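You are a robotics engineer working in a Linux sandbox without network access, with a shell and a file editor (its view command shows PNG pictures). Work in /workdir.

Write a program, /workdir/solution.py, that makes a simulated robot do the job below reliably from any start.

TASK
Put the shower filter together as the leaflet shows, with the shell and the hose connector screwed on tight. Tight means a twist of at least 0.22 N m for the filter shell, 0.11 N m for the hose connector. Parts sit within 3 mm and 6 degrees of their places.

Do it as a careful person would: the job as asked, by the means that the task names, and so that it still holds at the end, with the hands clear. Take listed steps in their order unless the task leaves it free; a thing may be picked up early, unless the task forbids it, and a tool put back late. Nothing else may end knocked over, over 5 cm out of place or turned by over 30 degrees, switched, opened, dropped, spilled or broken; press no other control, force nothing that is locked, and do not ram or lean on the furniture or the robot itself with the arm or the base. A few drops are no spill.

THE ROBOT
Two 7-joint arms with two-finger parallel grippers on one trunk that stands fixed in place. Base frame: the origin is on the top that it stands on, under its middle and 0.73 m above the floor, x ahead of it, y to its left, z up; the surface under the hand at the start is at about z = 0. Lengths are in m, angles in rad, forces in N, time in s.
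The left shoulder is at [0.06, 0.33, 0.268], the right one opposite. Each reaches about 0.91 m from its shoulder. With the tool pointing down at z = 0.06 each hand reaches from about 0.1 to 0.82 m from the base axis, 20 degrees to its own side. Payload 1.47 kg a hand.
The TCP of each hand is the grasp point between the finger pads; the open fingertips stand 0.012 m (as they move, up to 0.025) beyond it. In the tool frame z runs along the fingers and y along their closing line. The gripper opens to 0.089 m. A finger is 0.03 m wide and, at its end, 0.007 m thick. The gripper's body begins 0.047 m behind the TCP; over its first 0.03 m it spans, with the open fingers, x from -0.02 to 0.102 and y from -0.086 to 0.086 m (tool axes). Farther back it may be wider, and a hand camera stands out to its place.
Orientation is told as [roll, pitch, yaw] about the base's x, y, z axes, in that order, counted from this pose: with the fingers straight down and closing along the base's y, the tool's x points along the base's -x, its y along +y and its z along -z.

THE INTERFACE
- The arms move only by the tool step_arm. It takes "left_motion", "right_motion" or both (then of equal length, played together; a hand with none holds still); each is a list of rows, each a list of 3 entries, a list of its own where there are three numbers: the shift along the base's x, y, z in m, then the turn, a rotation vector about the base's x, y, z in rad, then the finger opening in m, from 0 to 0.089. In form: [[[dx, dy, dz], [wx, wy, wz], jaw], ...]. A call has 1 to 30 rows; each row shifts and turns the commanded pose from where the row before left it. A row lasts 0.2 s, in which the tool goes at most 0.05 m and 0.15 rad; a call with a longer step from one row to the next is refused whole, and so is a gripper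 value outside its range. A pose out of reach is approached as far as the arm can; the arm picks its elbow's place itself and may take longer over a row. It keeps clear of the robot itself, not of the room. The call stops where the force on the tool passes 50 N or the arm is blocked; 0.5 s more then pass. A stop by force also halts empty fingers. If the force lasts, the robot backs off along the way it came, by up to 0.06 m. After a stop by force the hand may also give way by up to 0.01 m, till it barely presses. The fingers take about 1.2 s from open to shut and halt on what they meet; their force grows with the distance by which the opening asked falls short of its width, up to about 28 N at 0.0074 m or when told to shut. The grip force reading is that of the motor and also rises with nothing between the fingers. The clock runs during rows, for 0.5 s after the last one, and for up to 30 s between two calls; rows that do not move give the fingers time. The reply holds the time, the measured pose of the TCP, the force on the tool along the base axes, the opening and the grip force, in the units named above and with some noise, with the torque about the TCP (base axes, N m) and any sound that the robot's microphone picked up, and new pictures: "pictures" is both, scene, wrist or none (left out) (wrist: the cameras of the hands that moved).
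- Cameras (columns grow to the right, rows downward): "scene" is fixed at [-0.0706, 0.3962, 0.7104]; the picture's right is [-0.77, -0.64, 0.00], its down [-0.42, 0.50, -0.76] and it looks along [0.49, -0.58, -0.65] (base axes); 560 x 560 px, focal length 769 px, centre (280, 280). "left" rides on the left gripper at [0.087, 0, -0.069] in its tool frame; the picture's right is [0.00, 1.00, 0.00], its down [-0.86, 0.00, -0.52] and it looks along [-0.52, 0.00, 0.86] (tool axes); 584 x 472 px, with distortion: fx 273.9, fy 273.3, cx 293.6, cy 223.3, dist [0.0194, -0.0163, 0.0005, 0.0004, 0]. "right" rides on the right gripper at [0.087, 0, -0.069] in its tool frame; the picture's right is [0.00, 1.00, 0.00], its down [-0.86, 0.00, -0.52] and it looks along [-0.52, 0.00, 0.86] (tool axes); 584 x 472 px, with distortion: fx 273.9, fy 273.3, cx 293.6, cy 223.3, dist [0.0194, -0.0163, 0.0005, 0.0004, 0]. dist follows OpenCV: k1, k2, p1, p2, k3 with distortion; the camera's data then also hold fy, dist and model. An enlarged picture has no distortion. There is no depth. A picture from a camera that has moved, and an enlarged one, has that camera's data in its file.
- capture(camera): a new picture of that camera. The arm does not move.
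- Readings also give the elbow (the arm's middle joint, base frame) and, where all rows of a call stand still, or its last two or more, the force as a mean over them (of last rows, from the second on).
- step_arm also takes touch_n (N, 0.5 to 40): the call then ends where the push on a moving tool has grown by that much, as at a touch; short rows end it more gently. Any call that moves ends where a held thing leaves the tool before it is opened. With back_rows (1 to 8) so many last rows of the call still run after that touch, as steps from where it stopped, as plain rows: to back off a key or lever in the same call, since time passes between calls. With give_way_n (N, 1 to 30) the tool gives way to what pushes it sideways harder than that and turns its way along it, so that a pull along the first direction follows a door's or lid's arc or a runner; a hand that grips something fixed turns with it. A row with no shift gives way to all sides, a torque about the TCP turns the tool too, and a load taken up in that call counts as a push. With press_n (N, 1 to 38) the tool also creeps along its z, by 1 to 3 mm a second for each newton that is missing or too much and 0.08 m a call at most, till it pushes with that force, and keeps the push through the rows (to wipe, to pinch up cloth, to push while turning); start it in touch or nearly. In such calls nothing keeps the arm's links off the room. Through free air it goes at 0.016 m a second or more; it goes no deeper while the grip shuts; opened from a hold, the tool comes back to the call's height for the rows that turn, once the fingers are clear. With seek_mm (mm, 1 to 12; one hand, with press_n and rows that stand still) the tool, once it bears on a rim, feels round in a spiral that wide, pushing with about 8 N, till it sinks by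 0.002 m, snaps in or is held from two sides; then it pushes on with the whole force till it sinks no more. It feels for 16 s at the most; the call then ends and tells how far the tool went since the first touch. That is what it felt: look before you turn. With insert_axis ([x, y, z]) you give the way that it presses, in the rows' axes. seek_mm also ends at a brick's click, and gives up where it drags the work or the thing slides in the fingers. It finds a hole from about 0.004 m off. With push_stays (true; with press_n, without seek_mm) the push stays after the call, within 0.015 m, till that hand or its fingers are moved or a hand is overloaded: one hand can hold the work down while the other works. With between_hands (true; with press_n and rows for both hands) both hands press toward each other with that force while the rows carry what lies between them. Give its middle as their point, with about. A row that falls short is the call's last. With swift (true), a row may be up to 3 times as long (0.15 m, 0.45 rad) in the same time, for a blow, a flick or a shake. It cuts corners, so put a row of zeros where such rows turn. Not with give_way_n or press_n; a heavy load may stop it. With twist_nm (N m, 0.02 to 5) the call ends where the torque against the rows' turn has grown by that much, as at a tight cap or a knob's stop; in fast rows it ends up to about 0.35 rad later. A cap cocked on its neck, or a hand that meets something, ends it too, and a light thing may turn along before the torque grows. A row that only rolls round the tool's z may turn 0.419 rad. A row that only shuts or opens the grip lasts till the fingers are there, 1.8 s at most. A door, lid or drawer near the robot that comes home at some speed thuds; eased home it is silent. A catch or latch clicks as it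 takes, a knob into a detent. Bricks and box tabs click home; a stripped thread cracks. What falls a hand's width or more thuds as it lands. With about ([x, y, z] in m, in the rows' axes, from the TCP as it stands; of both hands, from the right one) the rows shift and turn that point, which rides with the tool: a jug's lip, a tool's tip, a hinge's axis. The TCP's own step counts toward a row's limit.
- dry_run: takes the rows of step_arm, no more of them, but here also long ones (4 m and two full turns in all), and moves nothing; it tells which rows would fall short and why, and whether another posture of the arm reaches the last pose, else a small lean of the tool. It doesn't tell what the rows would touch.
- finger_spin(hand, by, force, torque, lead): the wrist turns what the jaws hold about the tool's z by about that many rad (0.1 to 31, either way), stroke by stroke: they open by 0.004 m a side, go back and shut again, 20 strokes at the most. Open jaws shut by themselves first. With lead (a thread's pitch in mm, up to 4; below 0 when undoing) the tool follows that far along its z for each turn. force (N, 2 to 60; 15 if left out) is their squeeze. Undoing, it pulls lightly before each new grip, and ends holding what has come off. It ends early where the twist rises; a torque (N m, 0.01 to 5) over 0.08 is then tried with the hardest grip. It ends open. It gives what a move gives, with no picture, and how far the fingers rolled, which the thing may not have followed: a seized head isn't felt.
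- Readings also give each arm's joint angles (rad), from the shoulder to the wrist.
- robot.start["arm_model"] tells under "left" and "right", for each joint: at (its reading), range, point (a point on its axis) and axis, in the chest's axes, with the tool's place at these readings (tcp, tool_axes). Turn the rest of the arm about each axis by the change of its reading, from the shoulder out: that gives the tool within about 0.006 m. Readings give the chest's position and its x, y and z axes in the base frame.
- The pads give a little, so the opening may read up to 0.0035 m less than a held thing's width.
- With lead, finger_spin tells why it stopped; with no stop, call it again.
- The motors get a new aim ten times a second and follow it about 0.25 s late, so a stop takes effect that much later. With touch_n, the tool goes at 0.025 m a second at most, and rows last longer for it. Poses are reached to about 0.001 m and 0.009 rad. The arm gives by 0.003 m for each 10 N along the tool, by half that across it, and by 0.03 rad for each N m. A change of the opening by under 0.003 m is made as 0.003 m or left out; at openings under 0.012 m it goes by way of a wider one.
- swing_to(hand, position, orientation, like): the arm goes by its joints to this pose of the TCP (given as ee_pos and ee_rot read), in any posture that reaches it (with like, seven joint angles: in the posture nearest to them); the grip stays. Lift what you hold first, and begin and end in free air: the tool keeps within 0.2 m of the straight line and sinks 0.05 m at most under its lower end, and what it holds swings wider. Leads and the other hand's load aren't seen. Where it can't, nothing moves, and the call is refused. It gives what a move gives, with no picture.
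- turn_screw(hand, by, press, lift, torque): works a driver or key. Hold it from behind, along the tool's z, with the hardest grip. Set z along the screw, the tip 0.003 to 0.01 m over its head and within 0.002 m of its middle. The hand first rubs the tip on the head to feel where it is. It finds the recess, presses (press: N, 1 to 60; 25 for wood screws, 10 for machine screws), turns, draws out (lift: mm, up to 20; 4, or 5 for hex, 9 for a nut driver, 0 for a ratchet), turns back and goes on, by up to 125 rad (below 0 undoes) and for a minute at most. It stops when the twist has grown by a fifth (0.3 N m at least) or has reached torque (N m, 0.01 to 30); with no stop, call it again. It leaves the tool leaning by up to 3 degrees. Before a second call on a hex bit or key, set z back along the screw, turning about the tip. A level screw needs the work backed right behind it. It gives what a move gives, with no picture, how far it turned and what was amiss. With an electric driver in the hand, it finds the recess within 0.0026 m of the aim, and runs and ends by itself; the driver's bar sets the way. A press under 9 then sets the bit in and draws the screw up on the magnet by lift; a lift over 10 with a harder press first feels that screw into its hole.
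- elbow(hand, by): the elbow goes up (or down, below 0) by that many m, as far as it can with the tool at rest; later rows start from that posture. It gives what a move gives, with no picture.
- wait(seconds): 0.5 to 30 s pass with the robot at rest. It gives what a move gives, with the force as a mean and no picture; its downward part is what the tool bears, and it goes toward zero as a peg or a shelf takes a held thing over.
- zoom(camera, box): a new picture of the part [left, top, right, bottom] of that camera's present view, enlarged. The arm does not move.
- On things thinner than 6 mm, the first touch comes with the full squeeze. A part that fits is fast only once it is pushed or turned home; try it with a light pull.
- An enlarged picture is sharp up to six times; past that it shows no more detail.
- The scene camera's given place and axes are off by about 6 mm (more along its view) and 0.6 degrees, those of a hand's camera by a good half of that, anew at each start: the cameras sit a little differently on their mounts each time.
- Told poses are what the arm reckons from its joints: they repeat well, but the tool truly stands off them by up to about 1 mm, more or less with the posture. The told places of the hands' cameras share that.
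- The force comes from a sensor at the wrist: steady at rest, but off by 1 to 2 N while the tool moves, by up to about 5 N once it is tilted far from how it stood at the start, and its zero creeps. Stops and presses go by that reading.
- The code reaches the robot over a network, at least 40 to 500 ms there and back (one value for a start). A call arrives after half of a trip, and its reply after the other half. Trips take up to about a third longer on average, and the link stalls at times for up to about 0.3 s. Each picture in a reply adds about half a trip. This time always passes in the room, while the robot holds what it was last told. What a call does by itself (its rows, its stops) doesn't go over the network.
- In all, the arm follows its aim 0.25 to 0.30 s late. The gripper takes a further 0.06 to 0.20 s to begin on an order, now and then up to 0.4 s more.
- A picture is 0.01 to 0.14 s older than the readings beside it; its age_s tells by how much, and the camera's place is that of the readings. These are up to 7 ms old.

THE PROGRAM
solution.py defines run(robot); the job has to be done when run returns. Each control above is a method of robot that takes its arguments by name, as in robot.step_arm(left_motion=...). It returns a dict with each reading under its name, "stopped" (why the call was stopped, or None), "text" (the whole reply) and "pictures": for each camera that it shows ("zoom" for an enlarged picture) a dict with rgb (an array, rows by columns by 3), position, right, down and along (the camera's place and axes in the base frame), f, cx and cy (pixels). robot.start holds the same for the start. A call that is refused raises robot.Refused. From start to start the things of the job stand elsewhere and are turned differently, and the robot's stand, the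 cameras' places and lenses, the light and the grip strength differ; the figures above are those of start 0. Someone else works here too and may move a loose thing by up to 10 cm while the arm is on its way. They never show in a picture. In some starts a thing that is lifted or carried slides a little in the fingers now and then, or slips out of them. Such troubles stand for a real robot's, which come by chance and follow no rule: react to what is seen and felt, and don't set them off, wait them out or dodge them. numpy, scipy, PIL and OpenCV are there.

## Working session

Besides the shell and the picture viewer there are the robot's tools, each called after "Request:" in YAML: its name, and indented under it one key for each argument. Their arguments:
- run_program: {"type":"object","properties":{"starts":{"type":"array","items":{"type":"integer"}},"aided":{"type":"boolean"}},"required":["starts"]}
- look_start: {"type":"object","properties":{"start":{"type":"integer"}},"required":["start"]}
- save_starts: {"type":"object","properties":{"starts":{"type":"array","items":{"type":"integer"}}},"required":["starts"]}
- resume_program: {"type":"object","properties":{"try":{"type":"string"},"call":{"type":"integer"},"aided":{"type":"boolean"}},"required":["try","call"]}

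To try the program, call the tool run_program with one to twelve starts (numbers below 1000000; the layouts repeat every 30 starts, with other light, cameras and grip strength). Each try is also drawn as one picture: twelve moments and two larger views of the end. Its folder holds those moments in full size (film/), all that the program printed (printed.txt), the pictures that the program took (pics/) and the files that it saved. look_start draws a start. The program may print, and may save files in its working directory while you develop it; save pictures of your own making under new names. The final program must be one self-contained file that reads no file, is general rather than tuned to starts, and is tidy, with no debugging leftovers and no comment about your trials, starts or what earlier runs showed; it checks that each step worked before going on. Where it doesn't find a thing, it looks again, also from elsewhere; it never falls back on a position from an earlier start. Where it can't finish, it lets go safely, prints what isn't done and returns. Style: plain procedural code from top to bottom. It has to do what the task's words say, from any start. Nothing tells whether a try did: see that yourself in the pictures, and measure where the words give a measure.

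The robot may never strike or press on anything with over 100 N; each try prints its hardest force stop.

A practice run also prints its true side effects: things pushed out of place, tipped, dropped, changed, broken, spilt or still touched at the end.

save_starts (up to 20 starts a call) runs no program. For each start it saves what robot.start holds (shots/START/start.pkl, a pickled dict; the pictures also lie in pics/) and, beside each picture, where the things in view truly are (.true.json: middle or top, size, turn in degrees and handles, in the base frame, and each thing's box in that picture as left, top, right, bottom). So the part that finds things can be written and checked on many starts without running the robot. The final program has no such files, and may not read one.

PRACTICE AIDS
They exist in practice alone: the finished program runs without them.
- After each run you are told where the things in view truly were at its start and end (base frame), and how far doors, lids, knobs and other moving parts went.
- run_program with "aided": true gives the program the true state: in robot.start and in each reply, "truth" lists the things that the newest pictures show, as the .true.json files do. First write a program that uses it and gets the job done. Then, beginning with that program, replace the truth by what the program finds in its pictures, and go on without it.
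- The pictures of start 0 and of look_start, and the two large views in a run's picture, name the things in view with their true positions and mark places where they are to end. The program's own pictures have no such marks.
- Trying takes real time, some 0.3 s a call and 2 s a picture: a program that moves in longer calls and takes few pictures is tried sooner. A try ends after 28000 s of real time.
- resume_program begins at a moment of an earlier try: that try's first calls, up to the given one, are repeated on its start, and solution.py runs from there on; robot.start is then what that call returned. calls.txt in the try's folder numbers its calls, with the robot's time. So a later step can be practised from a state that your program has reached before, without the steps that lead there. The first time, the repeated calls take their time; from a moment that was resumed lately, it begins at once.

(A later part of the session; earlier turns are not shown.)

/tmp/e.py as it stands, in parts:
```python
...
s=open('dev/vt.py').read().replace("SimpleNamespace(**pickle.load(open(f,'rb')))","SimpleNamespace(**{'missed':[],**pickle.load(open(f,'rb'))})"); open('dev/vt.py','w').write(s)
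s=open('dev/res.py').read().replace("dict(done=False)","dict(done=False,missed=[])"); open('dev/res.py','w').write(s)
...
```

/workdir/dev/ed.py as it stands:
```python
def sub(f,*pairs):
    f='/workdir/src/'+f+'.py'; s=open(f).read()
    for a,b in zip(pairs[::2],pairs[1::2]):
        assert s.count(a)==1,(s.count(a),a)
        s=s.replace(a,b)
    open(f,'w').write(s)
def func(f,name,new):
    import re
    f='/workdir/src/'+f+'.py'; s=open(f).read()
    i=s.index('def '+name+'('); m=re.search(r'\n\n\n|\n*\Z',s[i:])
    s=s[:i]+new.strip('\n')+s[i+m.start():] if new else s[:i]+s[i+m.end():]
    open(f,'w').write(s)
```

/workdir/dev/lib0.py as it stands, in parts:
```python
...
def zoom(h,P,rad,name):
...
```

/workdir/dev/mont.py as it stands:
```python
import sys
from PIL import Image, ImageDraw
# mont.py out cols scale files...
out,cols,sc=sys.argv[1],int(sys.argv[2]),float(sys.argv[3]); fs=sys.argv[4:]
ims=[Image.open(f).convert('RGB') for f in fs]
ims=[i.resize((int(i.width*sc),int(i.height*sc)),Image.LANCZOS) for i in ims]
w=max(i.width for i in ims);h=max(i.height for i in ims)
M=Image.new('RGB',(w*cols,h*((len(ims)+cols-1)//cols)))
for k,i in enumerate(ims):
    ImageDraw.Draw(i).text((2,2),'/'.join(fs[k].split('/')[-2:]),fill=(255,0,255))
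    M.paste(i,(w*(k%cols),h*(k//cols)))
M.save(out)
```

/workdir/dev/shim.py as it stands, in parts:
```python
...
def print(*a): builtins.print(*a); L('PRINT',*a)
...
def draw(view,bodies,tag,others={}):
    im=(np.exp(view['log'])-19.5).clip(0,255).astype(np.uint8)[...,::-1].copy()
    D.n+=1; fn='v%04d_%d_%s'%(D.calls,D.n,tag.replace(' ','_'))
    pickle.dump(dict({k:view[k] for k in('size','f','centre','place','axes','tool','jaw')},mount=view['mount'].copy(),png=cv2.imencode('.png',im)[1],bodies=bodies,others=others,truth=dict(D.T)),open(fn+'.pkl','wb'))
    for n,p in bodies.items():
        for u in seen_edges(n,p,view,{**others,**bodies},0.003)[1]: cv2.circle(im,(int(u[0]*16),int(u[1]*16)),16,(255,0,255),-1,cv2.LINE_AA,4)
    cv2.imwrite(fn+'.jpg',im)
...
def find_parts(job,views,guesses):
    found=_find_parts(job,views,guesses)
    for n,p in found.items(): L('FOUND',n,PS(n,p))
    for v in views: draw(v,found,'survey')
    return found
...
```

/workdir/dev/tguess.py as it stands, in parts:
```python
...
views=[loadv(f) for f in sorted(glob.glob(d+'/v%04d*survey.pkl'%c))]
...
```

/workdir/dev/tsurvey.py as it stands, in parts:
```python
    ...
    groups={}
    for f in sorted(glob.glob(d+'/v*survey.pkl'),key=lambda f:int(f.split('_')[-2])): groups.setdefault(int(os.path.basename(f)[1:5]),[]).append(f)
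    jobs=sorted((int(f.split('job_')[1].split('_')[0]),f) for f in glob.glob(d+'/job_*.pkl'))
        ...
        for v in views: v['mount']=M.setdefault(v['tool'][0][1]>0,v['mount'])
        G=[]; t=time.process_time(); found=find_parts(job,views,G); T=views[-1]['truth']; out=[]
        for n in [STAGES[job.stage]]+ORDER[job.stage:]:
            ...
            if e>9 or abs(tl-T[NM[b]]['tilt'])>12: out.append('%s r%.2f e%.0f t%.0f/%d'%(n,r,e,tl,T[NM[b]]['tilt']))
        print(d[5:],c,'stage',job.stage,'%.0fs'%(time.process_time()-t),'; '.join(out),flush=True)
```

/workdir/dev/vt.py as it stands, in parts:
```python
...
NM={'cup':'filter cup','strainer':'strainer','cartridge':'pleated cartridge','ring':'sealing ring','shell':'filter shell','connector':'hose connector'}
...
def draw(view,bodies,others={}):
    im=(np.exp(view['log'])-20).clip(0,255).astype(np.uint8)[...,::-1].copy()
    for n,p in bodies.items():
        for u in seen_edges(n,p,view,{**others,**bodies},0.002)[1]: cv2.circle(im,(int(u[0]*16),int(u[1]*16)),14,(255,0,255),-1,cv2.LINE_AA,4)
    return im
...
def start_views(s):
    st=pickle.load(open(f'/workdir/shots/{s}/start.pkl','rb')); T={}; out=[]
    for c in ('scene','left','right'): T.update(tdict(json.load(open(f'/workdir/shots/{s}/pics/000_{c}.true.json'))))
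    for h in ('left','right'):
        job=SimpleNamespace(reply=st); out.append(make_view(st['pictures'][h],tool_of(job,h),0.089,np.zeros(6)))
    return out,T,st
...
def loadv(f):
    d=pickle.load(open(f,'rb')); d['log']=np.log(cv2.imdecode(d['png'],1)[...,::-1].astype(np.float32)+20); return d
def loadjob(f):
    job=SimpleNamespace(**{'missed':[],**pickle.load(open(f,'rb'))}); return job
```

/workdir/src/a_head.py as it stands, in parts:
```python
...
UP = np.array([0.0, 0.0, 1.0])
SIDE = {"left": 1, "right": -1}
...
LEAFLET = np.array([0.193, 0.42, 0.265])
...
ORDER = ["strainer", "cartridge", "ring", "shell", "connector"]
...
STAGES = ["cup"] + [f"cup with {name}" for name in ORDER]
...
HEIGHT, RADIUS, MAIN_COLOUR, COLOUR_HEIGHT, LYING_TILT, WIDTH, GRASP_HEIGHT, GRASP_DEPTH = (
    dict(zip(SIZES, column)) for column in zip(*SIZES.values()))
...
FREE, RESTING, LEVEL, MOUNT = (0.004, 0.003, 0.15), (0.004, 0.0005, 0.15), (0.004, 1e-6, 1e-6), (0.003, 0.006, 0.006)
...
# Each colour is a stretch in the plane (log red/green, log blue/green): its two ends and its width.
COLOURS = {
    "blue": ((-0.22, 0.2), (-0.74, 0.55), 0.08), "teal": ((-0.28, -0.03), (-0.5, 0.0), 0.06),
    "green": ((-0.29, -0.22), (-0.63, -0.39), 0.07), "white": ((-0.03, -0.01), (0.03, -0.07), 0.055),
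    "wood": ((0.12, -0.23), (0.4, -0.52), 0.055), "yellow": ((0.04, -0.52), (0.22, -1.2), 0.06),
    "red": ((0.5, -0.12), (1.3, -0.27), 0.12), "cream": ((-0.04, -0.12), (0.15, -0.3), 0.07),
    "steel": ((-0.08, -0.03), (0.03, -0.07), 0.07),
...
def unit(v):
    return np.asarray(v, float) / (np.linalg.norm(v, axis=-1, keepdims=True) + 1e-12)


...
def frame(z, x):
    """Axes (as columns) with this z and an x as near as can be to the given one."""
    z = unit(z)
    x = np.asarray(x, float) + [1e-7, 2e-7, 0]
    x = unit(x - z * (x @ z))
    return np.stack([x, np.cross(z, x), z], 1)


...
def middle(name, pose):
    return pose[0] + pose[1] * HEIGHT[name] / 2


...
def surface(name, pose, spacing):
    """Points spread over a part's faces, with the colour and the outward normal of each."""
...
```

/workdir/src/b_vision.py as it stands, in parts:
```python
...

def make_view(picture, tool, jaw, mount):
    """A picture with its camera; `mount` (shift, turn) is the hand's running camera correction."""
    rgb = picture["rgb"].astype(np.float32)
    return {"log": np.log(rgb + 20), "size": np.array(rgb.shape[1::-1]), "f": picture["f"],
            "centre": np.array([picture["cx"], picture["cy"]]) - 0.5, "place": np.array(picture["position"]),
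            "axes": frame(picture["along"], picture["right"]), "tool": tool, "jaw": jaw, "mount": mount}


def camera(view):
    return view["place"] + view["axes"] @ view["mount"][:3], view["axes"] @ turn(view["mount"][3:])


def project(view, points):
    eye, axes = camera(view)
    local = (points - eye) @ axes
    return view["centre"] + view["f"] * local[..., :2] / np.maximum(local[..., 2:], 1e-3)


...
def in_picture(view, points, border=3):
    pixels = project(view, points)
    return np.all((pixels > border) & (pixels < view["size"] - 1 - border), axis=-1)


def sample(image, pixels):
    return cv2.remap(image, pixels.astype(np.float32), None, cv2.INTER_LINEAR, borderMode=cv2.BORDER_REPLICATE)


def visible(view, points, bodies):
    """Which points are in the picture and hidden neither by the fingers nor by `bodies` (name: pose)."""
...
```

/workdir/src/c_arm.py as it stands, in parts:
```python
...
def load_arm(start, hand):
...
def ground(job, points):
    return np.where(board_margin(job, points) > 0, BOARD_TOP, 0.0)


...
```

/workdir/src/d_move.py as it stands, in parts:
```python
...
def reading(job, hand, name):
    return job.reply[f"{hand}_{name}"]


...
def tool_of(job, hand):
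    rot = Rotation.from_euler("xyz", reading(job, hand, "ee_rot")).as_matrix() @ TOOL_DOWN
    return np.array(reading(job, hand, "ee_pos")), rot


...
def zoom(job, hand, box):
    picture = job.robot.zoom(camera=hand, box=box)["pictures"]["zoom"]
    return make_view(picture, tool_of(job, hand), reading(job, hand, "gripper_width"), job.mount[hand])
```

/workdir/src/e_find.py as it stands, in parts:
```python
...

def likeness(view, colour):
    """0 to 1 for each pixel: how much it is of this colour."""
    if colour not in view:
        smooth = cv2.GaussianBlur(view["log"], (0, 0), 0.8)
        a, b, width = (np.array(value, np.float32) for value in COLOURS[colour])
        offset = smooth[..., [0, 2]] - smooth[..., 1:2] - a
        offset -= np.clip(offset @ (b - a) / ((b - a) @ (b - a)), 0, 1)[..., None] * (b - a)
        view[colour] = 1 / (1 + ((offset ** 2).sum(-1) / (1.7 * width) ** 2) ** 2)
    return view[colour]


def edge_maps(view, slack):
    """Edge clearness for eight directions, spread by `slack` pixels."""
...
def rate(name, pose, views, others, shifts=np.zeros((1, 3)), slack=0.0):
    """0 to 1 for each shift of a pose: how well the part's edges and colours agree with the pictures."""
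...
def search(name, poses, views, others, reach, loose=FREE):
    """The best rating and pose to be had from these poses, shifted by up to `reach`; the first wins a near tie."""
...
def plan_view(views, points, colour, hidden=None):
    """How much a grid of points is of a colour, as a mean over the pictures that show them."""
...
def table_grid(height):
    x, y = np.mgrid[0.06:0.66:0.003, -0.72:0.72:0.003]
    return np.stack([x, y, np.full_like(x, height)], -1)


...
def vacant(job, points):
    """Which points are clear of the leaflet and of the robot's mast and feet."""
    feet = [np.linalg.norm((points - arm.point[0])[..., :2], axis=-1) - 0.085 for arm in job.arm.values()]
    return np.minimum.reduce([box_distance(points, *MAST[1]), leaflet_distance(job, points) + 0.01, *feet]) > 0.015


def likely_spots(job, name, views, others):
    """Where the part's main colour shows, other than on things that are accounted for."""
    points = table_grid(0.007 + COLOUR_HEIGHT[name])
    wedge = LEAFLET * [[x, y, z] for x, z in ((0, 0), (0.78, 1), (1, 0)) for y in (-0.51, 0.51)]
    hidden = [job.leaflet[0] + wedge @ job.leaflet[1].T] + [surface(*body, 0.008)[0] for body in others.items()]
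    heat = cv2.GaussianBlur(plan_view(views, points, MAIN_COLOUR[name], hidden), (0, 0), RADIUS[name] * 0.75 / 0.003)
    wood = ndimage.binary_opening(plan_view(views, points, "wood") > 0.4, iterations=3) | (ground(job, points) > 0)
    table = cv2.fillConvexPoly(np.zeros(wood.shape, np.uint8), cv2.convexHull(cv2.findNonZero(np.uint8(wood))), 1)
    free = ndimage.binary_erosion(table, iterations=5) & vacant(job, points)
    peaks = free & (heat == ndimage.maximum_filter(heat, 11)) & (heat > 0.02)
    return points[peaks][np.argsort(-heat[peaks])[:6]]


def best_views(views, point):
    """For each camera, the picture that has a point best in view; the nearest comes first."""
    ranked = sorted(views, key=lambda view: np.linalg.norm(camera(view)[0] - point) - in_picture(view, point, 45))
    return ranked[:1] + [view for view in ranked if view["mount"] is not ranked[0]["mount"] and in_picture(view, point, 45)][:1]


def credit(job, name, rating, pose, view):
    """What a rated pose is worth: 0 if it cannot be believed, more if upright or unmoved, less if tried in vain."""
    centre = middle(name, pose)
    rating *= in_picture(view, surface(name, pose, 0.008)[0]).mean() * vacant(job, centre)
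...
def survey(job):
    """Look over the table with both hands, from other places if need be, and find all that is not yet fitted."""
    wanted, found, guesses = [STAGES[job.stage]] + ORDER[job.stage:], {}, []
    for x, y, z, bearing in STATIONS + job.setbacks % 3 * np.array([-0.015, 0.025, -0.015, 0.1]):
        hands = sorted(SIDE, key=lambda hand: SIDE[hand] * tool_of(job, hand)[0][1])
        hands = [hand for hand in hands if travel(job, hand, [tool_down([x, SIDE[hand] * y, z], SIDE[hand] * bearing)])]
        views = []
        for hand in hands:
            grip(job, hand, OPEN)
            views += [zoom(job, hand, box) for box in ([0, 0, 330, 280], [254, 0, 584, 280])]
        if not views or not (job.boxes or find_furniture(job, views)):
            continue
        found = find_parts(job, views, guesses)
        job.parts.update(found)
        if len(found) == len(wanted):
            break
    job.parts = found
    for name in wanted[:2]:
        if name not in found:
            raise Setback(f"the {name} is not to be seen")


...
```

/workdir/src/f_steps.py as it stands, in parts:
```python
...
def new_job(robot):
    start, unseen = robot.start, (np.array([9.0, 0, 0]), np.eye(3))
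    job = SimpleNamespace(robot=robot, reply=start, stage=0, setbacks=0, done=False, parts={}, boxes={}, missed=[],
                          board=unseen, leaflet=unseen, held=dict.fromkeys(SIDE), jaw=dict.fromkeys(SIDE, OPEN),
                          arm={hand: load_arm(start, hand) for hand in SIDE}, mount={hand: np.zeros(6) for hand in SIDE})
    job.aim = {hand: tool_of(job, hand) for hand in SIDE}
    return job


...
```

```bash
cd /workdir && cat > /tmp/e1.py <<'EOF'
exec(open('dev/ed.py').read())
sub('a_head','COLOURS = {','BOARD_COLOUR = np.array([-0.36, -0.01])\nCOLOURS = {')
sub('b_vision','''def make_view(picture, tool, jaw, mount):
    """A picture with its camera; `mount` (shift, turn) is the hand's running camera correction."""''','''def make_view(picture, tool, jaw, mount, cast):
    """A picture with its camera; `mount` (shift, turn) and colour `cast` are that camera's running corrections."""''',
'''"axes": frame(picture["along"], picture["right"]), "tool": tool, "jaw": jaw, "mount": mount}''','''"axes": frame(picture["along"], picture["right"]), "tool": tool, "jaw": jaw, "mount": mount, "cast": cast}''')
sub('d_move','''    return make_view(picture, tool_of(job, hand), reading(job, hand, "gripper_width"), job.mount[hand])''','''    return make_view(picture, tool_of(job, hand), reading(job, hand, "gripper_width"), job.mount[hand], job.cast[hand])''')
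func('e_find','likeness','''
def tints(view):
    """Log red/green and log blue/green of each pixel, less the camera's colour cast, which fades in bright parts."""
    smooth = cv2.GaussianBlur(view["log"], (0, 0), 0.8)
    share = np.interp(smooth[..., 1:2], [5.15, 5.5, 5.62], [1, 0.47, 0])
    return smooth[..., [0, 2]] - smooth[..., 1:2] - np.float32(share * view["cast"])


def balance(views):
    """Find a camera's colour cast from how it shows the board."""
    for _ in range(3):
        offsets = np.vstack([tints(view)[::4, ::4].reshape(-1, 2) for view in views]) - BOARD_COLOUR
        board = np.linalg.norm(offsets, axis=1) < 0.16
        if board.mean() > 0.04:
            views[0]["cast"] += np.median(offsets[board], axis=0)


def likeness(view, colour):
    """0 to 1 for each pixel: how much it is of this colour."""
    if colour not in view:
        a, b, width = (np.array(value, np.float32) for value in COLOURS[colour])
        offset = tints(view) - a
        offset -= np.clip(offset @ (b - a) / ((b - a) @ (b - a)), 0, 1)[..., None] * (b - a)
        view[colour] = 1 / (1 + ((offset ** 2).sum(-1) / (1.7 * width) ** 2) ** 2)
    return view[colour]
'''.replace('tints(','hues('))
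sub('e_find','''            views += [zoom(job, hand, box) for box in ([0, 0, 330, 280], [254, 0, 584, 280])]
''','''            views += [zoom(job, hand, box) for box in ([0, 0, 330, 280], [254, 0, 584, 280])]
            balance(views[-2:])
''')
sub('f_steps','''                          arm={hand: load_arm(start, hand) for hand in SIDE}, mount={hand: np.zeros(6) for hand in SIDE})
''','''                          mount={hand: np.zeros(6) for hand in SIDE}, cast={hand: np.zeros(2) for hand in SIDE})
    job.arm = {hand: load_arm(start, hand) for hand in SIDE}
''')
EOF
python /tmp/e1.py
sed -i "s/mount=view\['mount'\].copy(),/mount=view['mount'].copy(),cast=view['cast'].copy(),/" dev/shim.py
sed -i "s/    for n,p in found.items(): L('FOUND',n,PS(n,p))/    L('CAST',*[F(v['cast'],1,2) for v in views[::2]])\n&/" dev/shim.py
sed -i "s/0.089,np.zeros(6)))/0.089,np.zeros(6),np.zeros(2)))/; s/d=pickle.load(open(f,'rb')); d\['log'\]/d={'cast':np.zeros(2),**pickle.load(open(f,'rb'))}; d['log']/; s/{'missed':\[\],/{'missed':[],'cast':{h:np.zeros(2) for h in SIDE},/" dev/vt.py
sed -i "s/        G=\[\]; t=time/        for a,b in zip(views[::2],views[1::2]): b['cast']=a['cast']; balance([a,b])\n&/; s/'stage',job.stage,/'stage',job.stage,*[v['cast'] for v in views[::2]],/" dev/tsurvey.py
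cat dev/res.py | head -30; python dev/tsurvey.py runs/044_start46
```

```text
# res.py jobfile [code]: solution.py that goes on from a saved job
import sys,base64,subprocess
b=base64.b64encode(open(sys.argv[1],'rb').read())
code=sys.argv[2] if len(sys.argv)>2 else "for name in ORDER[job.stage:]: add_part(job,name)"
if code.endswith('.py'): code=open(code).read()
open('/tmp/res.py','w').write(f'''
import base64
CODE={code!r}
def MAIN(robot):
    job=D.job=SimpleNamespace(**dict(dict(done=False,missed=[]),**pickle.loads(base64.b64decode({b!r}))),robot=robot); D.calls={int(sys.argv[1].split('job_')[1].split('_')[0])}
    job.reply=robot.wait(seconds=0.5)
    exec(CODE,globals()|dict(job=job,robot=robot))
''')
subprocess.run(['dev/mk.sh','/tmp/res.py'])
044_start46 12 stage 0 [-0.07  0.1 ] [-0.04  0.1 ] 15s 
044_start46 20 stage 0 [-0.07  0.1 ] [-0.04  0.1 ] 14s 
044_start46 28 stage 0 [-0.03  0.1 ] [-0.06  0.1 ] 12s 
044_start46 36 stage 0 [-0.08  0.1 ] [-0.05  0.1 ] 11s strainer MISSING
044_start46 97 stage 0 [-0.07  0.1 ] [-0.04  0.1 ] 14s connector r0.42 e4 t17/0
044_start46 105 stage 0 [-0.07  0.1 ] [-0.04  0.1 ] 11s connector MISSING
044_start46 113 stage 0 [-0.06  0.1 ] [-0.03  0.1 ] 11s cup MISSING; strainer r0.35 e21 t21/0
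044_start46 121 stage 0 [-0.05  0.1 ] [-0.07  0.1 ] 12s cup MISSING; strainer MISSING
044_start46 133 stage 0 [-0.04  0.1 ] [-0.07  0.1 ] 13s 
044_start46 141 stage 0 [-0.04  0.1 ] [-0.07  0.1 ] 11s cup MISSING; strainer r0.31 e19 t22/0
044_start46 149 stage 0 [-0.06  0.1 ] [-0.02  0.1 ] 11s cup MISSING; strainer MISSING; cartridge MISSING; connector r0.28 rival 0.27 [227.53  -3.05  15.21]; connector r0.28 e387 t107/0
044_start46 157 stage 0 [-0.07  0.1 ] [-0.05  0.1 ] 12s cup MISSING; strainer MISSING
044_start46 169 stage 0 [-0.04  0.1 ] [-0.07  0.1 ] 14s 
044_start46 177 stage 0 [-0.04  0.1 ] [-0.07  0.1 ] 13s 
044_start46 185 stage 0 [-0.06  0.1 ] [-0.03  0.1 ] 13s strainer r0.50 e21 t13/0
044_start46 193 stage 0 [-0.08  0.1 ] [-0.05  0.1 ] 13s cup MISSING; strainer MISSING
044_start46 205 stage 0 [-0.04  0.1 ] [-0.07  0.1 ] 13s connector MISSING
044_start46 213 stage 0 [-0.07  0.1 ] [-0.04  0.1 ] 12s connector MISSING
044_start46 221 stage 0 [-0.03  0.11] [-0.06  0.1 ] 13s strainer r0.49 e16 t11/0
044_start46 229 stage 0 [-0.05  0.1 ] [-0.07  0.1 ] 12s cup MISSING; strainer MISSING
044_start46 260 stage 0 [-0.07  0.1 ] [-0.04  0.1 ] 13s 
044_start46 268 stage 0 [-0.07  0.11] [-0.04  0.1 ] 12s cup MISSING; strainer r0.31 e18 t22/0
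044_start46 276 stage 0 [-0.03  0.11] [-0.07  0.1 ] 11s cup MISSING; strainer MISSING; cartridge MISSING; connector r0.62 rival 0.30 [236.4   -1.11  14.98]
044_start46 284 stage 0 [-0.05  0.1 ] [-0.07  0.1 ] 13s cup MISSING; strainer MISSING
```

```bash
cd /workdir && ls runs/044_start46/v008[0-9]*.pkl && cat > dev/tcol.py <<'EOF'
# tcol.py cast_r cast_b files: colours on the bodies of saved views
exec(open('dev/vt.py').read())
for f in sys.argv[3:]:
    v=loadv(f); v['cast']=np.array(sys.argv[1:3],float)
    for n,p in v['bodies'].items():
        others={k:x for k,x in {**v['others'],**v['bodies']}.items() if k!=n}
        if not in_picture(v,middle(n,p),20): continue
        pts,cols,outw=surface(n,p,0.003); cols[(cols=='steel')&(outw[:,2]<0.45)]=''
        seen=((unit(camera(v)[0]-pts)*outw).sum(1)>0.3)&(cols!=''); seen[seen]=visible(v,pts[seen],{**others,n:p})
        print(f[-24:],n,'rate %.2f'%rate(n,p,[v],others)[0])
        for c in set(cols[seen]):
            px=project(v,pts[seen&(cols==c)])[None]; x=sample(hues(v),px)[0]
            print('    ',c,len(x),np.percentile(x,[20,50,80],axis=0).ravel(),'like %.2f'%sample(likeness(v,c),px).mean(),'G %.2f'%np.median(sample(v['log'],px)[0,:,1]))
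EOF
python dev/tcol.py -0.04 0.1 runs/044_start46/v008[0-9]*.pkl runs/044_start46/v0097*.pkl; python dev/mont.py /tmp/a.png 3 0.8 runs/044_start46/v008[25]*.jpg runs/044_start46/v0097*.jpg
```

```text
runs/044_start46/v0081_32_cup.pkl
runs/044_start46/v0082_33_strainer.pkl
runs/044_start46/v0085_34_strainer.pkl
runs/044_start46/v0085_35_strainer.pkl
start46/v0081_32_cup.pkl cup rate 0.55
     blue 29 [-0.58  0.4  -0.54  0.44 -0.45  0.46] like 1.00 G 4.38
     white 289 [-0.2  -0.02 -0.06  0.01 -0.01  0.26] like 0.53 G 5.26
46/v0082_33_strainer.pkl strainer rate 0.43
     white 57 [-0.08  0.   -0.06  0.03 -0.04  0.07] like 0.76 G 4.92
     blue 100 [-0.62  0.29 -0.56  0.46 -0.41  0.54] like 0.77 G 4.32
46/v0085_34_strainer.pkl strainer rate 0.47
     white 61 [-0.08  0.   -0.05  0.02 -0.04  0.08] like 0.78 G 4.92
     blue 101 [-0.62  0.34 -0.56  0.46 -0.39  0.54] like 0.75 G 4.24
46/v0085_35_strainer.pkl strainer rate 0.55
     white 54 [-0.06 -0.   -0.04  0.01 -0.03  0.03] like 0.89 G 5.00
     blue 100 [-0.59  0.31 -0.55  0.43 -0.44  0.55] like 0.80 G 4.35
rt46/v0097_36_survey.pkl shell rate 0.74
     white 475 [-0.03 -0.04 -0.02 -0.02 -0.01 -0.01] like 0.99 G 5.45
rt46/v0097_36_survey.pkl cartridge rate 0.44
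     cream 221 [-0.03 -0.17  0.   -0.11  0.02 -0.08] like 0.83 G 5.42
     green 203 [-0.54 -0.3  -0.48 -0.26 -0.43 -0.22] like 0.78 G 5.28
rt46/v0097_36_survey.pkl ring rate 0.74
     red 125 [ 0.68 -0.27  0.73 -0.17  0.86 -0.14] like 0.92 G 4.28
rt46/v0097_36_survey.pkl strainer rate 0.32
     white 89 [-0.04 -0.05 -0.03 -0.01 -0.02  0.01] like 0.91 G 5.42
     blue 159 [-0.52 -0.01 -0.35  0.32 -0.03  0.43] like 0.53 G 5.00
rt46/v0097_37_survey.pkl ring rate 0.72
     red 125 [ 0.68 -0.28  0.74 -0.17  0.88 -0.14] like 0.92 G 4.27
rt46/v0097_39_survey.pkl shell rate 0.47
     white 594 [-0.02 -0.11  0.01 -0.06  0.02 -0.01] like 0.89 G 5.22
rt46/v0097_39_survey.pkl cartridge rate 0.74
     cream 100 [ 0.08 -0.22  0.11 -0.2   0.12 -0.19] like 0.96 G 5.24
     green 175 [-0.45 -0.28 -0.43 -0.22 -0.39 -0.21] like 0.85 G 5.40
rt46/v0097_39_survey.pkl ring rate 0.30
     red 147 [-0.27 -0.27  0.32 -0.08  0.76 -0.01] like 0.43 G 4.41
rt46/v0097_39_survey.pkl strainer rate 0.12
     white 89 [-0.2  -0.06 -0.07  0.09  0.03  0.24] like 0.51 G 5.05
     blue 170 [-0.18 -0.06 -0.02  0.    0.03  0.22] like 0.28 G 5.12
```

View /tmp/a.png

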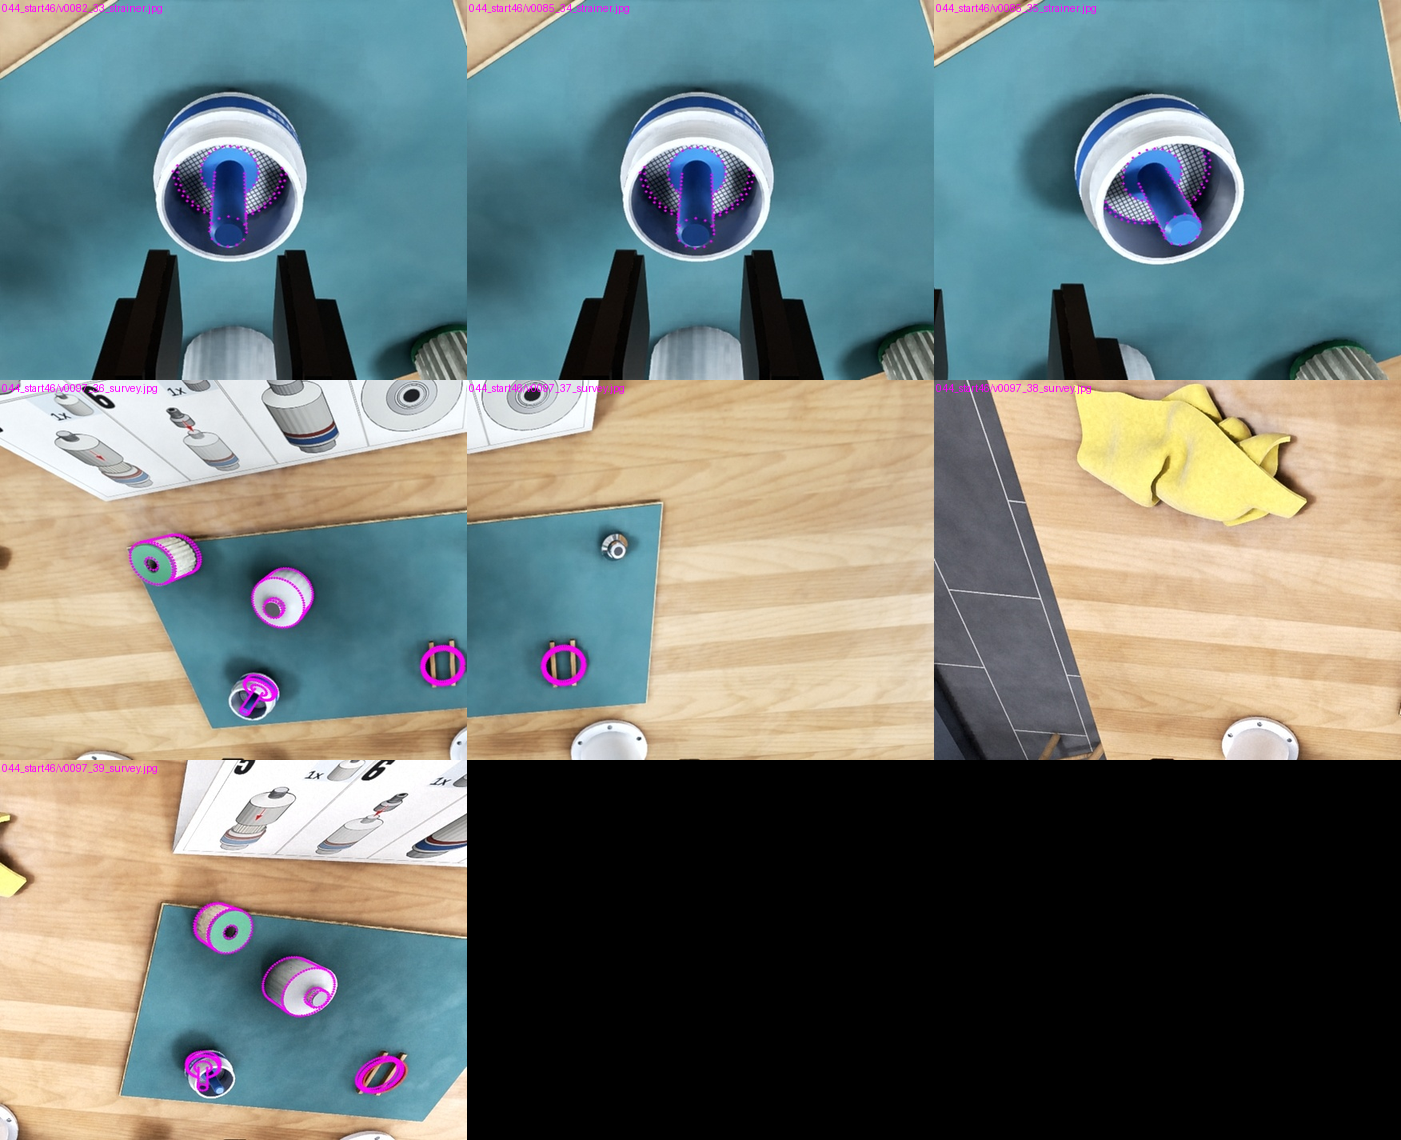

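```bash
cd /workdir && cat dev/tguess.py; sed -i "s/^\(.*\)find_parts(job,views/for a,b in zip(views[::2],views[1::2]): b['cast']=a['cast']; balance([a,b])\n&/" dev/tguess.py; for c in 205 141; do python dev/tguess.py runs/044_start46 $c; done
```

```text
# tguess.py run call: the guesses of a survey station
exec(open('dev/vt.py').read())
d,c=sys.argv[1],int(sys.argv[2])
jobs=sorted((int(f.split('job_')[1].split('_')[0]),f) for f in glob.glob(d+'/job_*.pkl'))
job=loadjob([f for n,f in jobs if n>=c][0]); M={}
views=[loadv(f) for f in sorted(glob.glob(d+'/v%04d*survey.pkl'%c))]
for v in views: v['mount']=M.setdefault(v['tool'][0][1]>0,v['mount'])
G=[]; found=find_parts(job,views,G)
for r,p,n in sorted(G,key=lambda g:(g[2],-g[0])):
    if r>0.15: print('%-20s %.2f'%(n,r),p[0]*1000,'tilt %.0f'%np.degrees(angle(p[1],UP)))
print(job.arm['right'].point[0],{k:v['centre'] for k,v in views[0]['truth'].items() if 'cup' in k})
cartridge            1.27 [418.2   45.99  10.45] tilt 2
cup                  1.00 [228.8    0.99  10.5 ] tilt 1
cup                  0.48 [356.87 -69.38  17.46] tilt 20
cup                  0.39 [358.44 -79.72  16.64] tilt 18
cup with strainer    0.71 [228.74   1.46  10.2 ] tilt 1
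cup with strainer    0.29 [369.54 -84.15  83.61] tilt 174
on the cup           0.69 [229.02   2.27  34.53] tilt 3
on the cup           0.52 [225.68   6.4   34.5 ] tilt 1
ring                 1.23 [ 233.17 -259.85   16.99] tilt 1
shell                1.25 [356.02 -68.79  10.56] tilt 1
shell                0.34 [224.8   -3.87  18.96] tilt 17
shell                0.33 [222.37  12.93  19.08] tilt 18
[ 0.06 -0.33  0.27] {'filter cup': [0.229, 0.005, 0.038]}
cartridge            1.19 [420.02  46.32  10.4 ] tilt 2
connector            0.49 [ 392.49 -329.66   10.5 ] tilt 2
cup                  0.42 [359.45 -72.82  18.74] tilt 24
cup                  0.42 [356.43 -61.99  19.56] tilt 26
ring                 1.30 [ 238.19 -262.7    16.91] tilt 0
shell                1.20 [359.88 -71.37  10.52] tilt 1
strainer             0.40 [230.05   2.75  18.18] tilt 22
[ 0.06 -0.33  0.27] {'filter cup': [0.229, 0.005, 0.038]}
```

```bash
cd /workdir && cat > /tmp/t.py <<'EOF'
exec(open('dev/tguess.py').read().split('G=[]')[0])
name=sys.argv[3]; T=views[0]['truth']; c=np.array(T[NM[name]]['centre'])
spots=likely_spots(job,name,views,{}); print(spots*1000, c)
ims=[]
for v in views:
    if in_picture(v,c,-10):
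        r,p=search(name,[(c-UP*HEIGHT[name]/2,UP)],[v],{},0.012,RESTING); print(project(v,c),r,p, credit(job,name,r,p,v))
        u=project(v,c).astype(int); im=np.pad(draw(v,{}),((60,60),(60,60),(0,0))); ims.append(cv2.resize(im[u[1]+10:u[1]+110,u[0]:u[0]+120],None,fx=4,fy=4))
cv2.imwrite('/tmp/%s.png'%name,np.hstack(ims))
EOF
python /tmp/t.py runs/044_start46 205 connector;  python /tmp/t.py runs/044_start46 141 cup; python dev/mont.py /tmp/a.png 4 0.7 runs/044_start46/v0141*.jpg runs/044_start46/v0149*.jpg runs/044_start46/v0157*.jpg
```

```text
[[ 360.  -72.   24.]
 [ 363.  357.   24.]
 [ 279.  411.   24.]
 [ 363.  477.   24.]
 [ 225.    6.   24.]
 [ 192. -402.   24.]] [ 0.39 -0.33  0.03]
[187.39 205.89] 0.4384926313485308 (array([ 0.39, -0.33,  0.01]), array([-0.01, -0.01,  1.  ])) 0.57004042075309
[[ 360.  -72.   43.]
 [ 234.    6.   43.]
 [ 351.  351.   43.]
 [ 414.   36.   43.]
 [ 393. -324.   43.]
 [ 195. -447.   43.]] [0.23 0.01 0.04]
[189.8 439.4] 0.5423365122532152 (array([0.23, 0.  , 0.01]), array([-0.01, -0.  ,  1.  ])) 0.6759208744158803
[389.61 447.39] 0.6820130598756915 (array([0.23, 0.  , 0.01]), array([0.01, 0.01, 1.  ])) 0.7872321838624132
```

View /tmp/a.png

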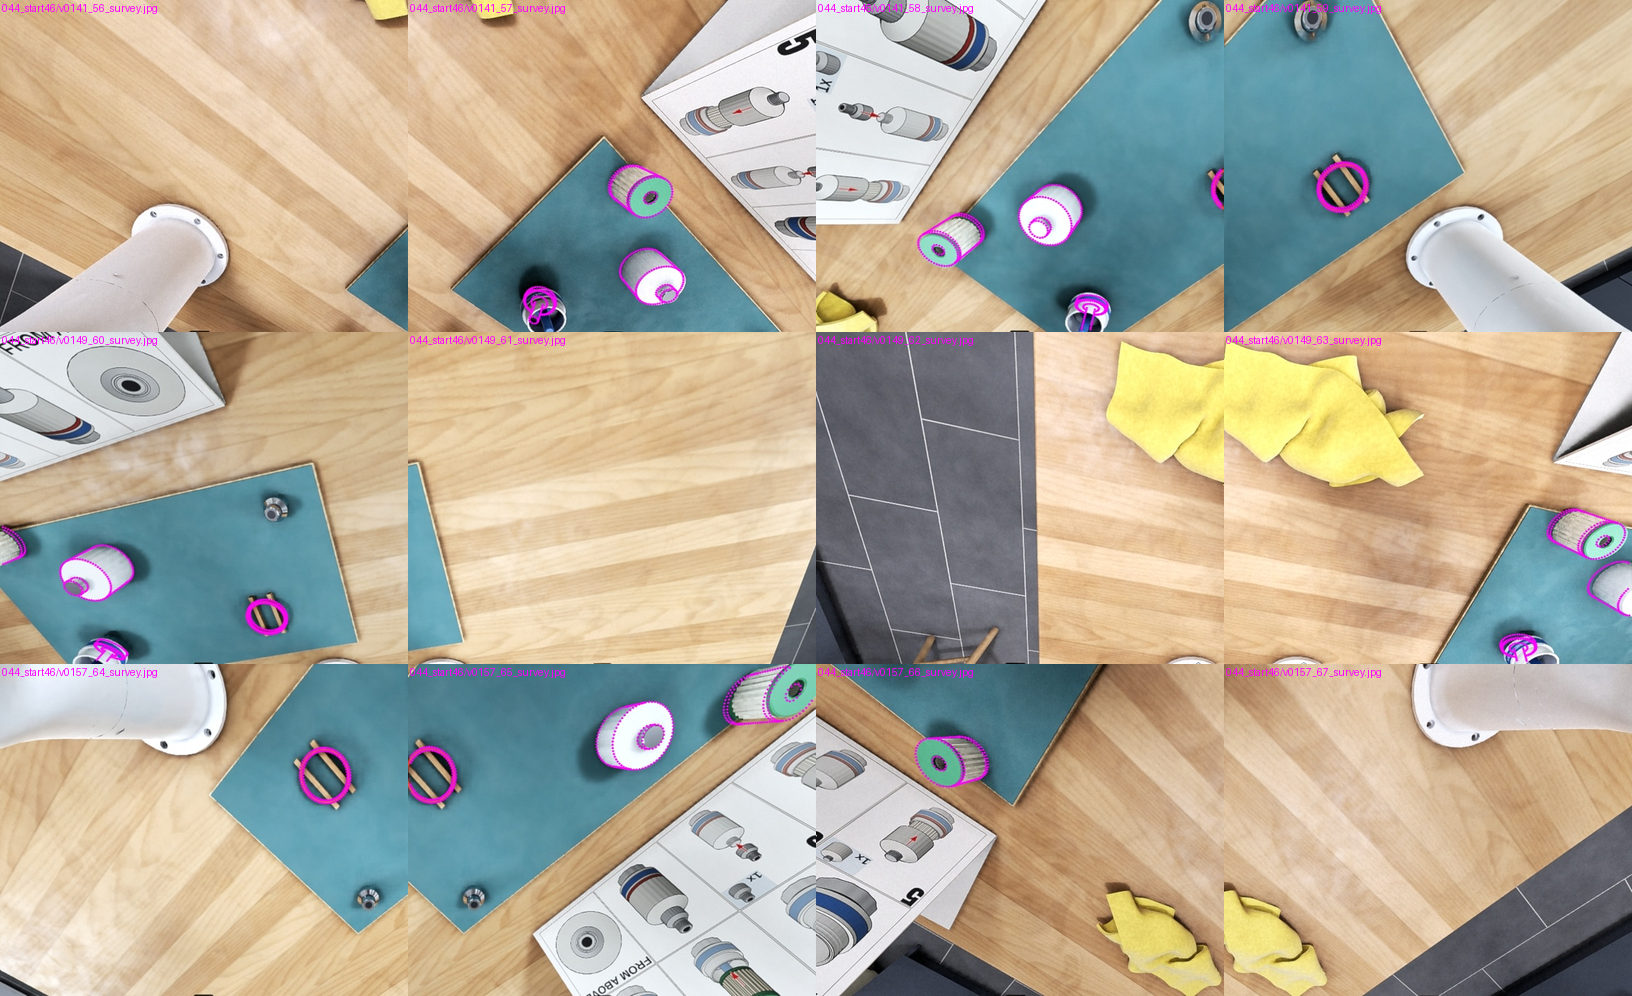

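```bash
cd /workdir && ls runs/*/v*survey.pkl | cut -d/ -f2 | cut -d_ -f1 | sort | uniq -c | tr '\n' ' '; cat > dev/tspots.py <<'EOF'
# rank of the true spot among the peaks
exec(open('dev/vt.py').read())
import os
def spots(job,name,views,others):
    points = table_grid(0.007 + COLOUR_HEIGHT[name])
    wedge = LEAFLET * [[x, y, z] for x, z in ((0, 0), (0.78, 1), (1, 0)) for y in (-0.51, 0.51)]
    hidden = [job.leaflet[0] + wedge @ job.leaflet[1].T] + [surface(*body, 0.008)[0] for body in others.items()]
    c=MAIN_COLOUR[name]
    for v in views: v['x'+c]=likeness(v,c)*edge_maps(v,3).max(0)
    s=RADIUS[name]*0.75/0.003
    p=plan_view(views, points, c, hidden); q=plan_view(views, points, 'x'+c, hidden)
    wood = ndimage.binary_opening(plan_view(views, points, "wood") > 0.4, iterations=3) | (ground(job, points) > 0)
    table = cv2.fillConvexPoly(np.zeros(wood.shape, np.uint8), cv2.convexHull(cv2.findNonZero(np.uint8(wood))), 1)
    free = ndimage.binary_erosion(table, iterations=5) & vacant(job, points)
    B=lambda x,k=1: cv2.GaussianBlur(x,(0,0),s*k)
    for heat in (B(p),B(q),B(p)-B(p,2.5)):
        peaks = free & (heat == ndimage.maximum_filter(heat, 11)) & (heat > 0.002)
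        o=np.argsort(-heat[peaks]); yield points[peaks][o],heat[peaks][o]
rows=[]
for d in sys.argv[2:]:
    groups={}
    for f in sorted(glob.glob(d+'/v*survey.pkl'),key=lambda f:int(f.split('_')[-2])): groups.setdefault(int(os.path.basename(f)[1:5]),[]).append(f)
    jobs=sorted((int(f.split('job_')[1].split('_')[0]),f) for f in glob.glob(d+'/job_*.pkl'))
    for c,fs in list(groups.items())[:6]:
        js=[f for n,f in jobs if n>=c]
        if not js: continue
        job=loadjob(js[0]); M={}
        if job.stage==5: continue
        views=[loadv(f) for f in fs]; T=views[-1]['truth']
        for a,b in zip(views[::2],views[1::2]): b['cast']=a['cast']; balance([a,b])
        found=views[0]['bodies']
        for n in [STAGES[job.stage]]+ORDER[job.stage:]:
            b=n.split()[0]
            if NM[b] not in T: continue
            ce=np.array(T[NM[b]]['centre'])
            if not any(in_picture(v,ce,30) for v in views): continue
            if b!='cup' and NM['cup'] in T and np.hypot(*(ce-T[NM['cup']]['centre'])[:2])<0.02: continue
            others={k:p for k,p in found.items() if k not in('ring','strainer','connector')} if n in('ring','strainer','connector') else {}
            row=[d[5:],c,b]
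            for p,h in spots(job,n,views,others):
                ok=np.where(np.hypot(*(p-ce)[:,:2].T)<0.03)[0]
                row+=[(ok[0],h[ok[0]],(h>0.02).sum(),(h>0.01).sum()) if len(ok) else (99,0,0,0)]
            rows.append(row)
pickle.dump(rows,open(sys.argv[1],'wb'))
EOF
(python dev/tspots.py /tmp/s1.pkl runs/044_start* runs/03[0-5]_start* & python dev/tspots.py /tmp/s2.pkl runs/042_start* runs/03[6-9]_start* runs/04[01]_start*; wait) 2>&1 | tail
python - <<'EOF'
import pickle,numpy as np
R=pickle.load(open('/tmp/s1.pkl','rb'))+pickle.load(open('/tmp/s2.pkl','rb'))
for n in 'cup strainer cartridge ring shell connector'.split():
    X=np.array([r[3:] for r in R if r[2]==n])
    print(n,len(X))
    for k in range(3): print('   ',k,np.sort(X[:,k,0])[-8:].astype(int),'heat',np.sort(X[:,k,1])[:5].round(3),'n',X[:,k,2:].mean(0).round(1))
EOF
```

```text
     56 018      34 023     156 033     176 034      92 042     184 044 cup 86
    0 [1 1 1 1 1 1 1 1] heat [0.333 0.346 0.347 0.35  0.363] n [11.8 14. ]
    1 [1 1 1 1 1 1 1 1] heat [0.222 0.225 0.228 0.239 0.268] n [ 6.3 10. ]
    2 [1 1 1 1 1 1 1 1] heat [0.226 0.226 0.228 0.228 0.232] n [ 6.5 10.2]
strainer 41
    0 [0 0 0 0 0 0 0 0] heat [0.375 0.38  0.382 0.383 0.384] n [10.4 10.4]
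    1 [0 0 0 0 0 0 0 0] heat [0.349 0.351 0.352 0.352 0.353] n [ 5.1 11. ]
    2 [0 0 0 0 0 0 0 0] heat [0.249 0.25  0.252 0.253 0.253] n [ 8.4 13.4]
cartridge 55
    0 [0 0 0 0 0 0 0 0] heat [0.446 0.449 0.457 0.461 0.477] n [8.2 8.8]
    1 [0 0 0 0 0 0 0 0] heat [0.292 0.295 0.305 0.306 0.306] n [ 7.6 11.4]
    2 [0 0 0 0 0 0 0 0] heat [0.288 0.294 0.306 0.318 0.322] n [5.7 9.9]
ring 59
    0 [0 0 0 0 0 0 0 0] heat [0.162 0.169 0.176 0.176 0.177] n [21.9 21.9]
    1 [0 0 0 0 0 0 0 0] heat [0.15  0.158 0.165 0.165 0.166] n [17.4 23.6]
    2 [0 0 0 0 0 0 0 0] heat [0.107 0.107 0.112 0.114 0.115] n [12.1 20.1]
shell 69
    0 [0 0 0 0 0 0 0 0] heat [0.658 0.658 0.659 0.659 0.666] n [13.2 16.4]
    1 [1 1 1 1 1 1 1 1] heat [0.28  0.334 0.335 0.336 0.336] n [ 6.8 10.5]
    2 [0 0 0 0 0 0 0 0] heat [0.439 0.467 0.471 0.475 0.476] n [ 7.2 10.8]
connector 80
    0 [1 1 1 1 2 2 2 4] heat [0.458 0.468 0.472 0.475 0.478] n [53.7 57.3]
    1 [0 0 0 0 0 0 1 1] heat [0.404 0.406 0.41  0.412 0.415] n [39.1 58. ]
    2 [0 0 0 0 0 1 1 2] heat [0.291 0.308 0.321 0.326 0.329] n [42.6 54.8]
```

```bash
cd /workdir && cat > /tmp/e1.py <<'EOF'
exec(open('dev/ed.py').read())
sub('e_find','''    heat = cv2.GaussianBlur(plan_view(views, points, MAIN_COLOUR[name], hidden), (0, 0), RADIUS[name] * 0.75 / 0.003)
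''','''    plan, size = plan_view(views, points, MAIN_COLOUR[name], hidden), RADIUS[name] / 0.004
    heat = cv2.GaussianBlur(plan, (0, 0), size) - cv2.GaussianBlur(plan, (0, 0), 2.5 * size)
''','''"""Where the part's main colour shows,''','''"""Where the part's main colour stands out,''')
func('e_find','best_views','''
def best_views(views, point):
    """For each camera, the picture that has a point best in view; the nearest comes first."""
    def cost(view):
        return np.linalg.norm(camera(view)[0] - point) - sum(in_picture(view, point, border) for border in (3, 45))

    first, *rest = sorted(views, key=cost)
    return [first] + [view for view in rest if view["mount"] is not first["mount"] and in_picture(view, point, 25)][:1]
''')
EOF
python /tmp/e1.py; (python dev/tsurvey.py runs/044_start46 > /tmp/o1 & python dev/tsurvey.py runs/042_start* > /tmp/o2; wait); cat /tmp/o1 /tmp/o2
```

```text
044_start46 12 stage 0 [-0.07  0.1 ] [-0.04  0.1 ] 18s 
044_start46 20 stage 0 [-0.07  0.1 ] [-0.04  0.1 ] 17s 
044_start46 28 stage 0 [-0.03  0.1 ] [-0.06  0.1 ] 15s 
044_start46 36 stage 0 [-0.08  0.1 ] [-0.05  0.1 ] 15s strainer MISSING
044_start46 97 stage 0 [-0.07  0.1 ] [-0.04  0.1 ] 17s connector r0.42 e4 t17/0
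044_start46 105 stage 0 [-0.07  0.1 ] [-0.04  0.1 ] 15s 
044_start46 113 stage 0 [-0.06  0.1 ] [-0.03  0.1 ] 16s strainer r0.50 e22 t14/0
044_start46 121 stage 0 [-0.05  0.1 ] [-0.07  0.1 ] 14s cup MISSING; strainer MISSING
044_start46 133 stage 0 [-0.04  0.1 ] [-0.07  0.1 ] 15s 
044_start46 141 stage 0 [-0.04  0.1 ] [-0.07  0.1 ] 15s 
044_start46 149 stage 0 [-0.06  0.1 ] [-0.02  0.1 ] 15s strainer r0.36 e22 t14/0
044_start46 157 stage 0 [-0.07  0.1 ] [-0.05  0.1 ] 13s cup MISSING; strainer MISSING
044_start46 169 stage 0 [-0.04  0.1 ] [-0.07  0.1 ] 16s 
044_start46 177 stage 0 [-0.04  0.1 ] [-0.07  0.1 ] 16s 
044_start46 185 stage 0 [-0.06  0.1 ] [-0.03  0.1 ] 16s strainer r0.51 e21 t13/0
044_start46 193 stage 0 [-0.08  0.1 ] [-0.05  0.1 ] 15s cup MISSING; strainer MISSING
044_start46 205 stage 0 [-0.04  0.1 ] [-0.07  0.1 ] 16s 
044_start46 213 stage 0 [-0.07  0.1 ] [-0.04  0.1 ] 15s connector r0.65 e10 t2/0
044_start46 221 stage 0 [-0.03  0.11] [-0.06  0.1 ] 16s strainer r0.49 e16 t11/0
044_start46 229 stage 0 [-0.05  0.1 ] [-0.07  0.1 ] 14s cup MISSING; strainer MISSING
044_start46 260 stage 0 [-0.07  0.1 ] [-0.04  0.1 ] 16s 
044_start46 268 stage 0 [-0.07  0.11] [-0.04  0.1 ] 15s 
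044_start46 276 stage 0 [-0.03  0.11] [-0.07  0.1 ] 15s strainer r0.23 e24 t15/0
044_start46 284 stage 0 [-0.05  0.1 ] [-0.07  0.1 ] 15s cup MISSING; strainer MISSING
042_start18 12 stage 0 [-0.01  0.02] [-0.04  0.04] 19s connector r0.52 rival 0.41 [ 435.41 -306.4    14.24]; connector r0.52 e236 t110/0
042_start18 346 stage 5 [-0.01  0.02] [-0.04  0.04] 6s 
042_start19 12 stage 0 [-0.02 -0.03] [ 0.01 -0.04] 18s 
042_start19 362 stage 5 [-0.03 -0.02] [ 0.   -0.03] 6s 
042_start20 12 stage 0 [ 0.02 -0.04] [-0.   -0.02] 17s ring r0.96 e10 t1/0
042_start20 348 stage 5 [-0.   -0.02] [ 0.02 -0.04] 4s 
042_start21 12 stage 0 [ 0.02 -0.05] [ 0.04 -0.07] 15s 
042_start21 60 stage 0 [ 0.02 -0.05] [ 0.05 -0.06] 15s cup r0.94 e10 t1/0; connector r0.71 rival 0.39 [ 53.05 459.42   5.51]
042_start21 356 stage 5 [ 0.04 -0.06] [ 0.02 -0.05] 4s 
042_start21 482 stage 5 [ 0.02 -0.05] [ 0.04 -0.06] 2s 
042_start21 489 stage 5 [ 0.02 -0.05] [ 0.05 -0.06] 2s 
042_start22 12 stage 0 [-0.02  0.04] [-0.04  0.06] 16s 
042_start22 350 stage 5 [-0.03  0.04] [-0.05  0.06] 4s 
042_start23 12 stage 0 [-0.  0.] [-0.01 -0.01] 16s 
042_start23 359 stage 5 [-0.  0.] [-0.01 -0.01] 3s 
042_start25 12 stage 0 [-0.02  0.04] [-0.02  0.04] 16s cup r1.02 e10 t1/0
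042_start25 354 stage 5 [-0.01  0.04] [-0.02  0.03] 4s cup with connector r0.95 e10 t1/0
042_start26 12 stage 0 [-0.01 -0.  ] [-0.07  0.03] 16s 
042_start26 258 stage 2 [-0.06  0.03] [-0.01 -0.  ] 12s ring r0.78 e11 t2/23
042_start26 391 stage 2 [-0.06  0.03] [-0.02 -0.  ] 12s ring r0.93 e10 t5/21
042_start26 530 stage 2 [-0.06  0.03] [-0.01 -0.  ] 13s ring r0.91 e11 t4/22
042_start26 669 stage 2 [-0.07  0.03] [-0.01 -0.  ] 11s ring r0.93 e11 t4/22
042_start26 823 stage 2 [-0.06  0.03] [-0.02 -0.  ] 12s ring r0.93 e11 t5/22
```

```bash
cd /workdir && python dev/tguess.py runs/042_start18 12 | grep conn; python /tmp/t.py runs/042_start18 12 connector; python dev/mont.py /tmp/a.png 3 0.9 runs/042_start18/v0012*survey.jpg /tmp/connector.png
```

```text
connector            0.54 [ 435.41 -306.4    14.24] tilt 17
connector            0.52 [403.16 -56.02  29.88] tilt 110
connector            0.39 [417.12 -50.12  16.23] tilt 25
[[ 414.  -30.   24.]
 [ 240. -105.   24.]
 [ 432. -300.   24.]
 [ 468.  309.   24.]
 [ 426.   93.   24.]
 [ 192.   42.   24.]] [ 0.43 -0.3   0.03]
[189.16 185.33] 0.4419429687504988 (array([ 0.43, -0.3 ,  0.01]), array([0.06, 0.04, 1.  ])) 0.7468836171883431
```

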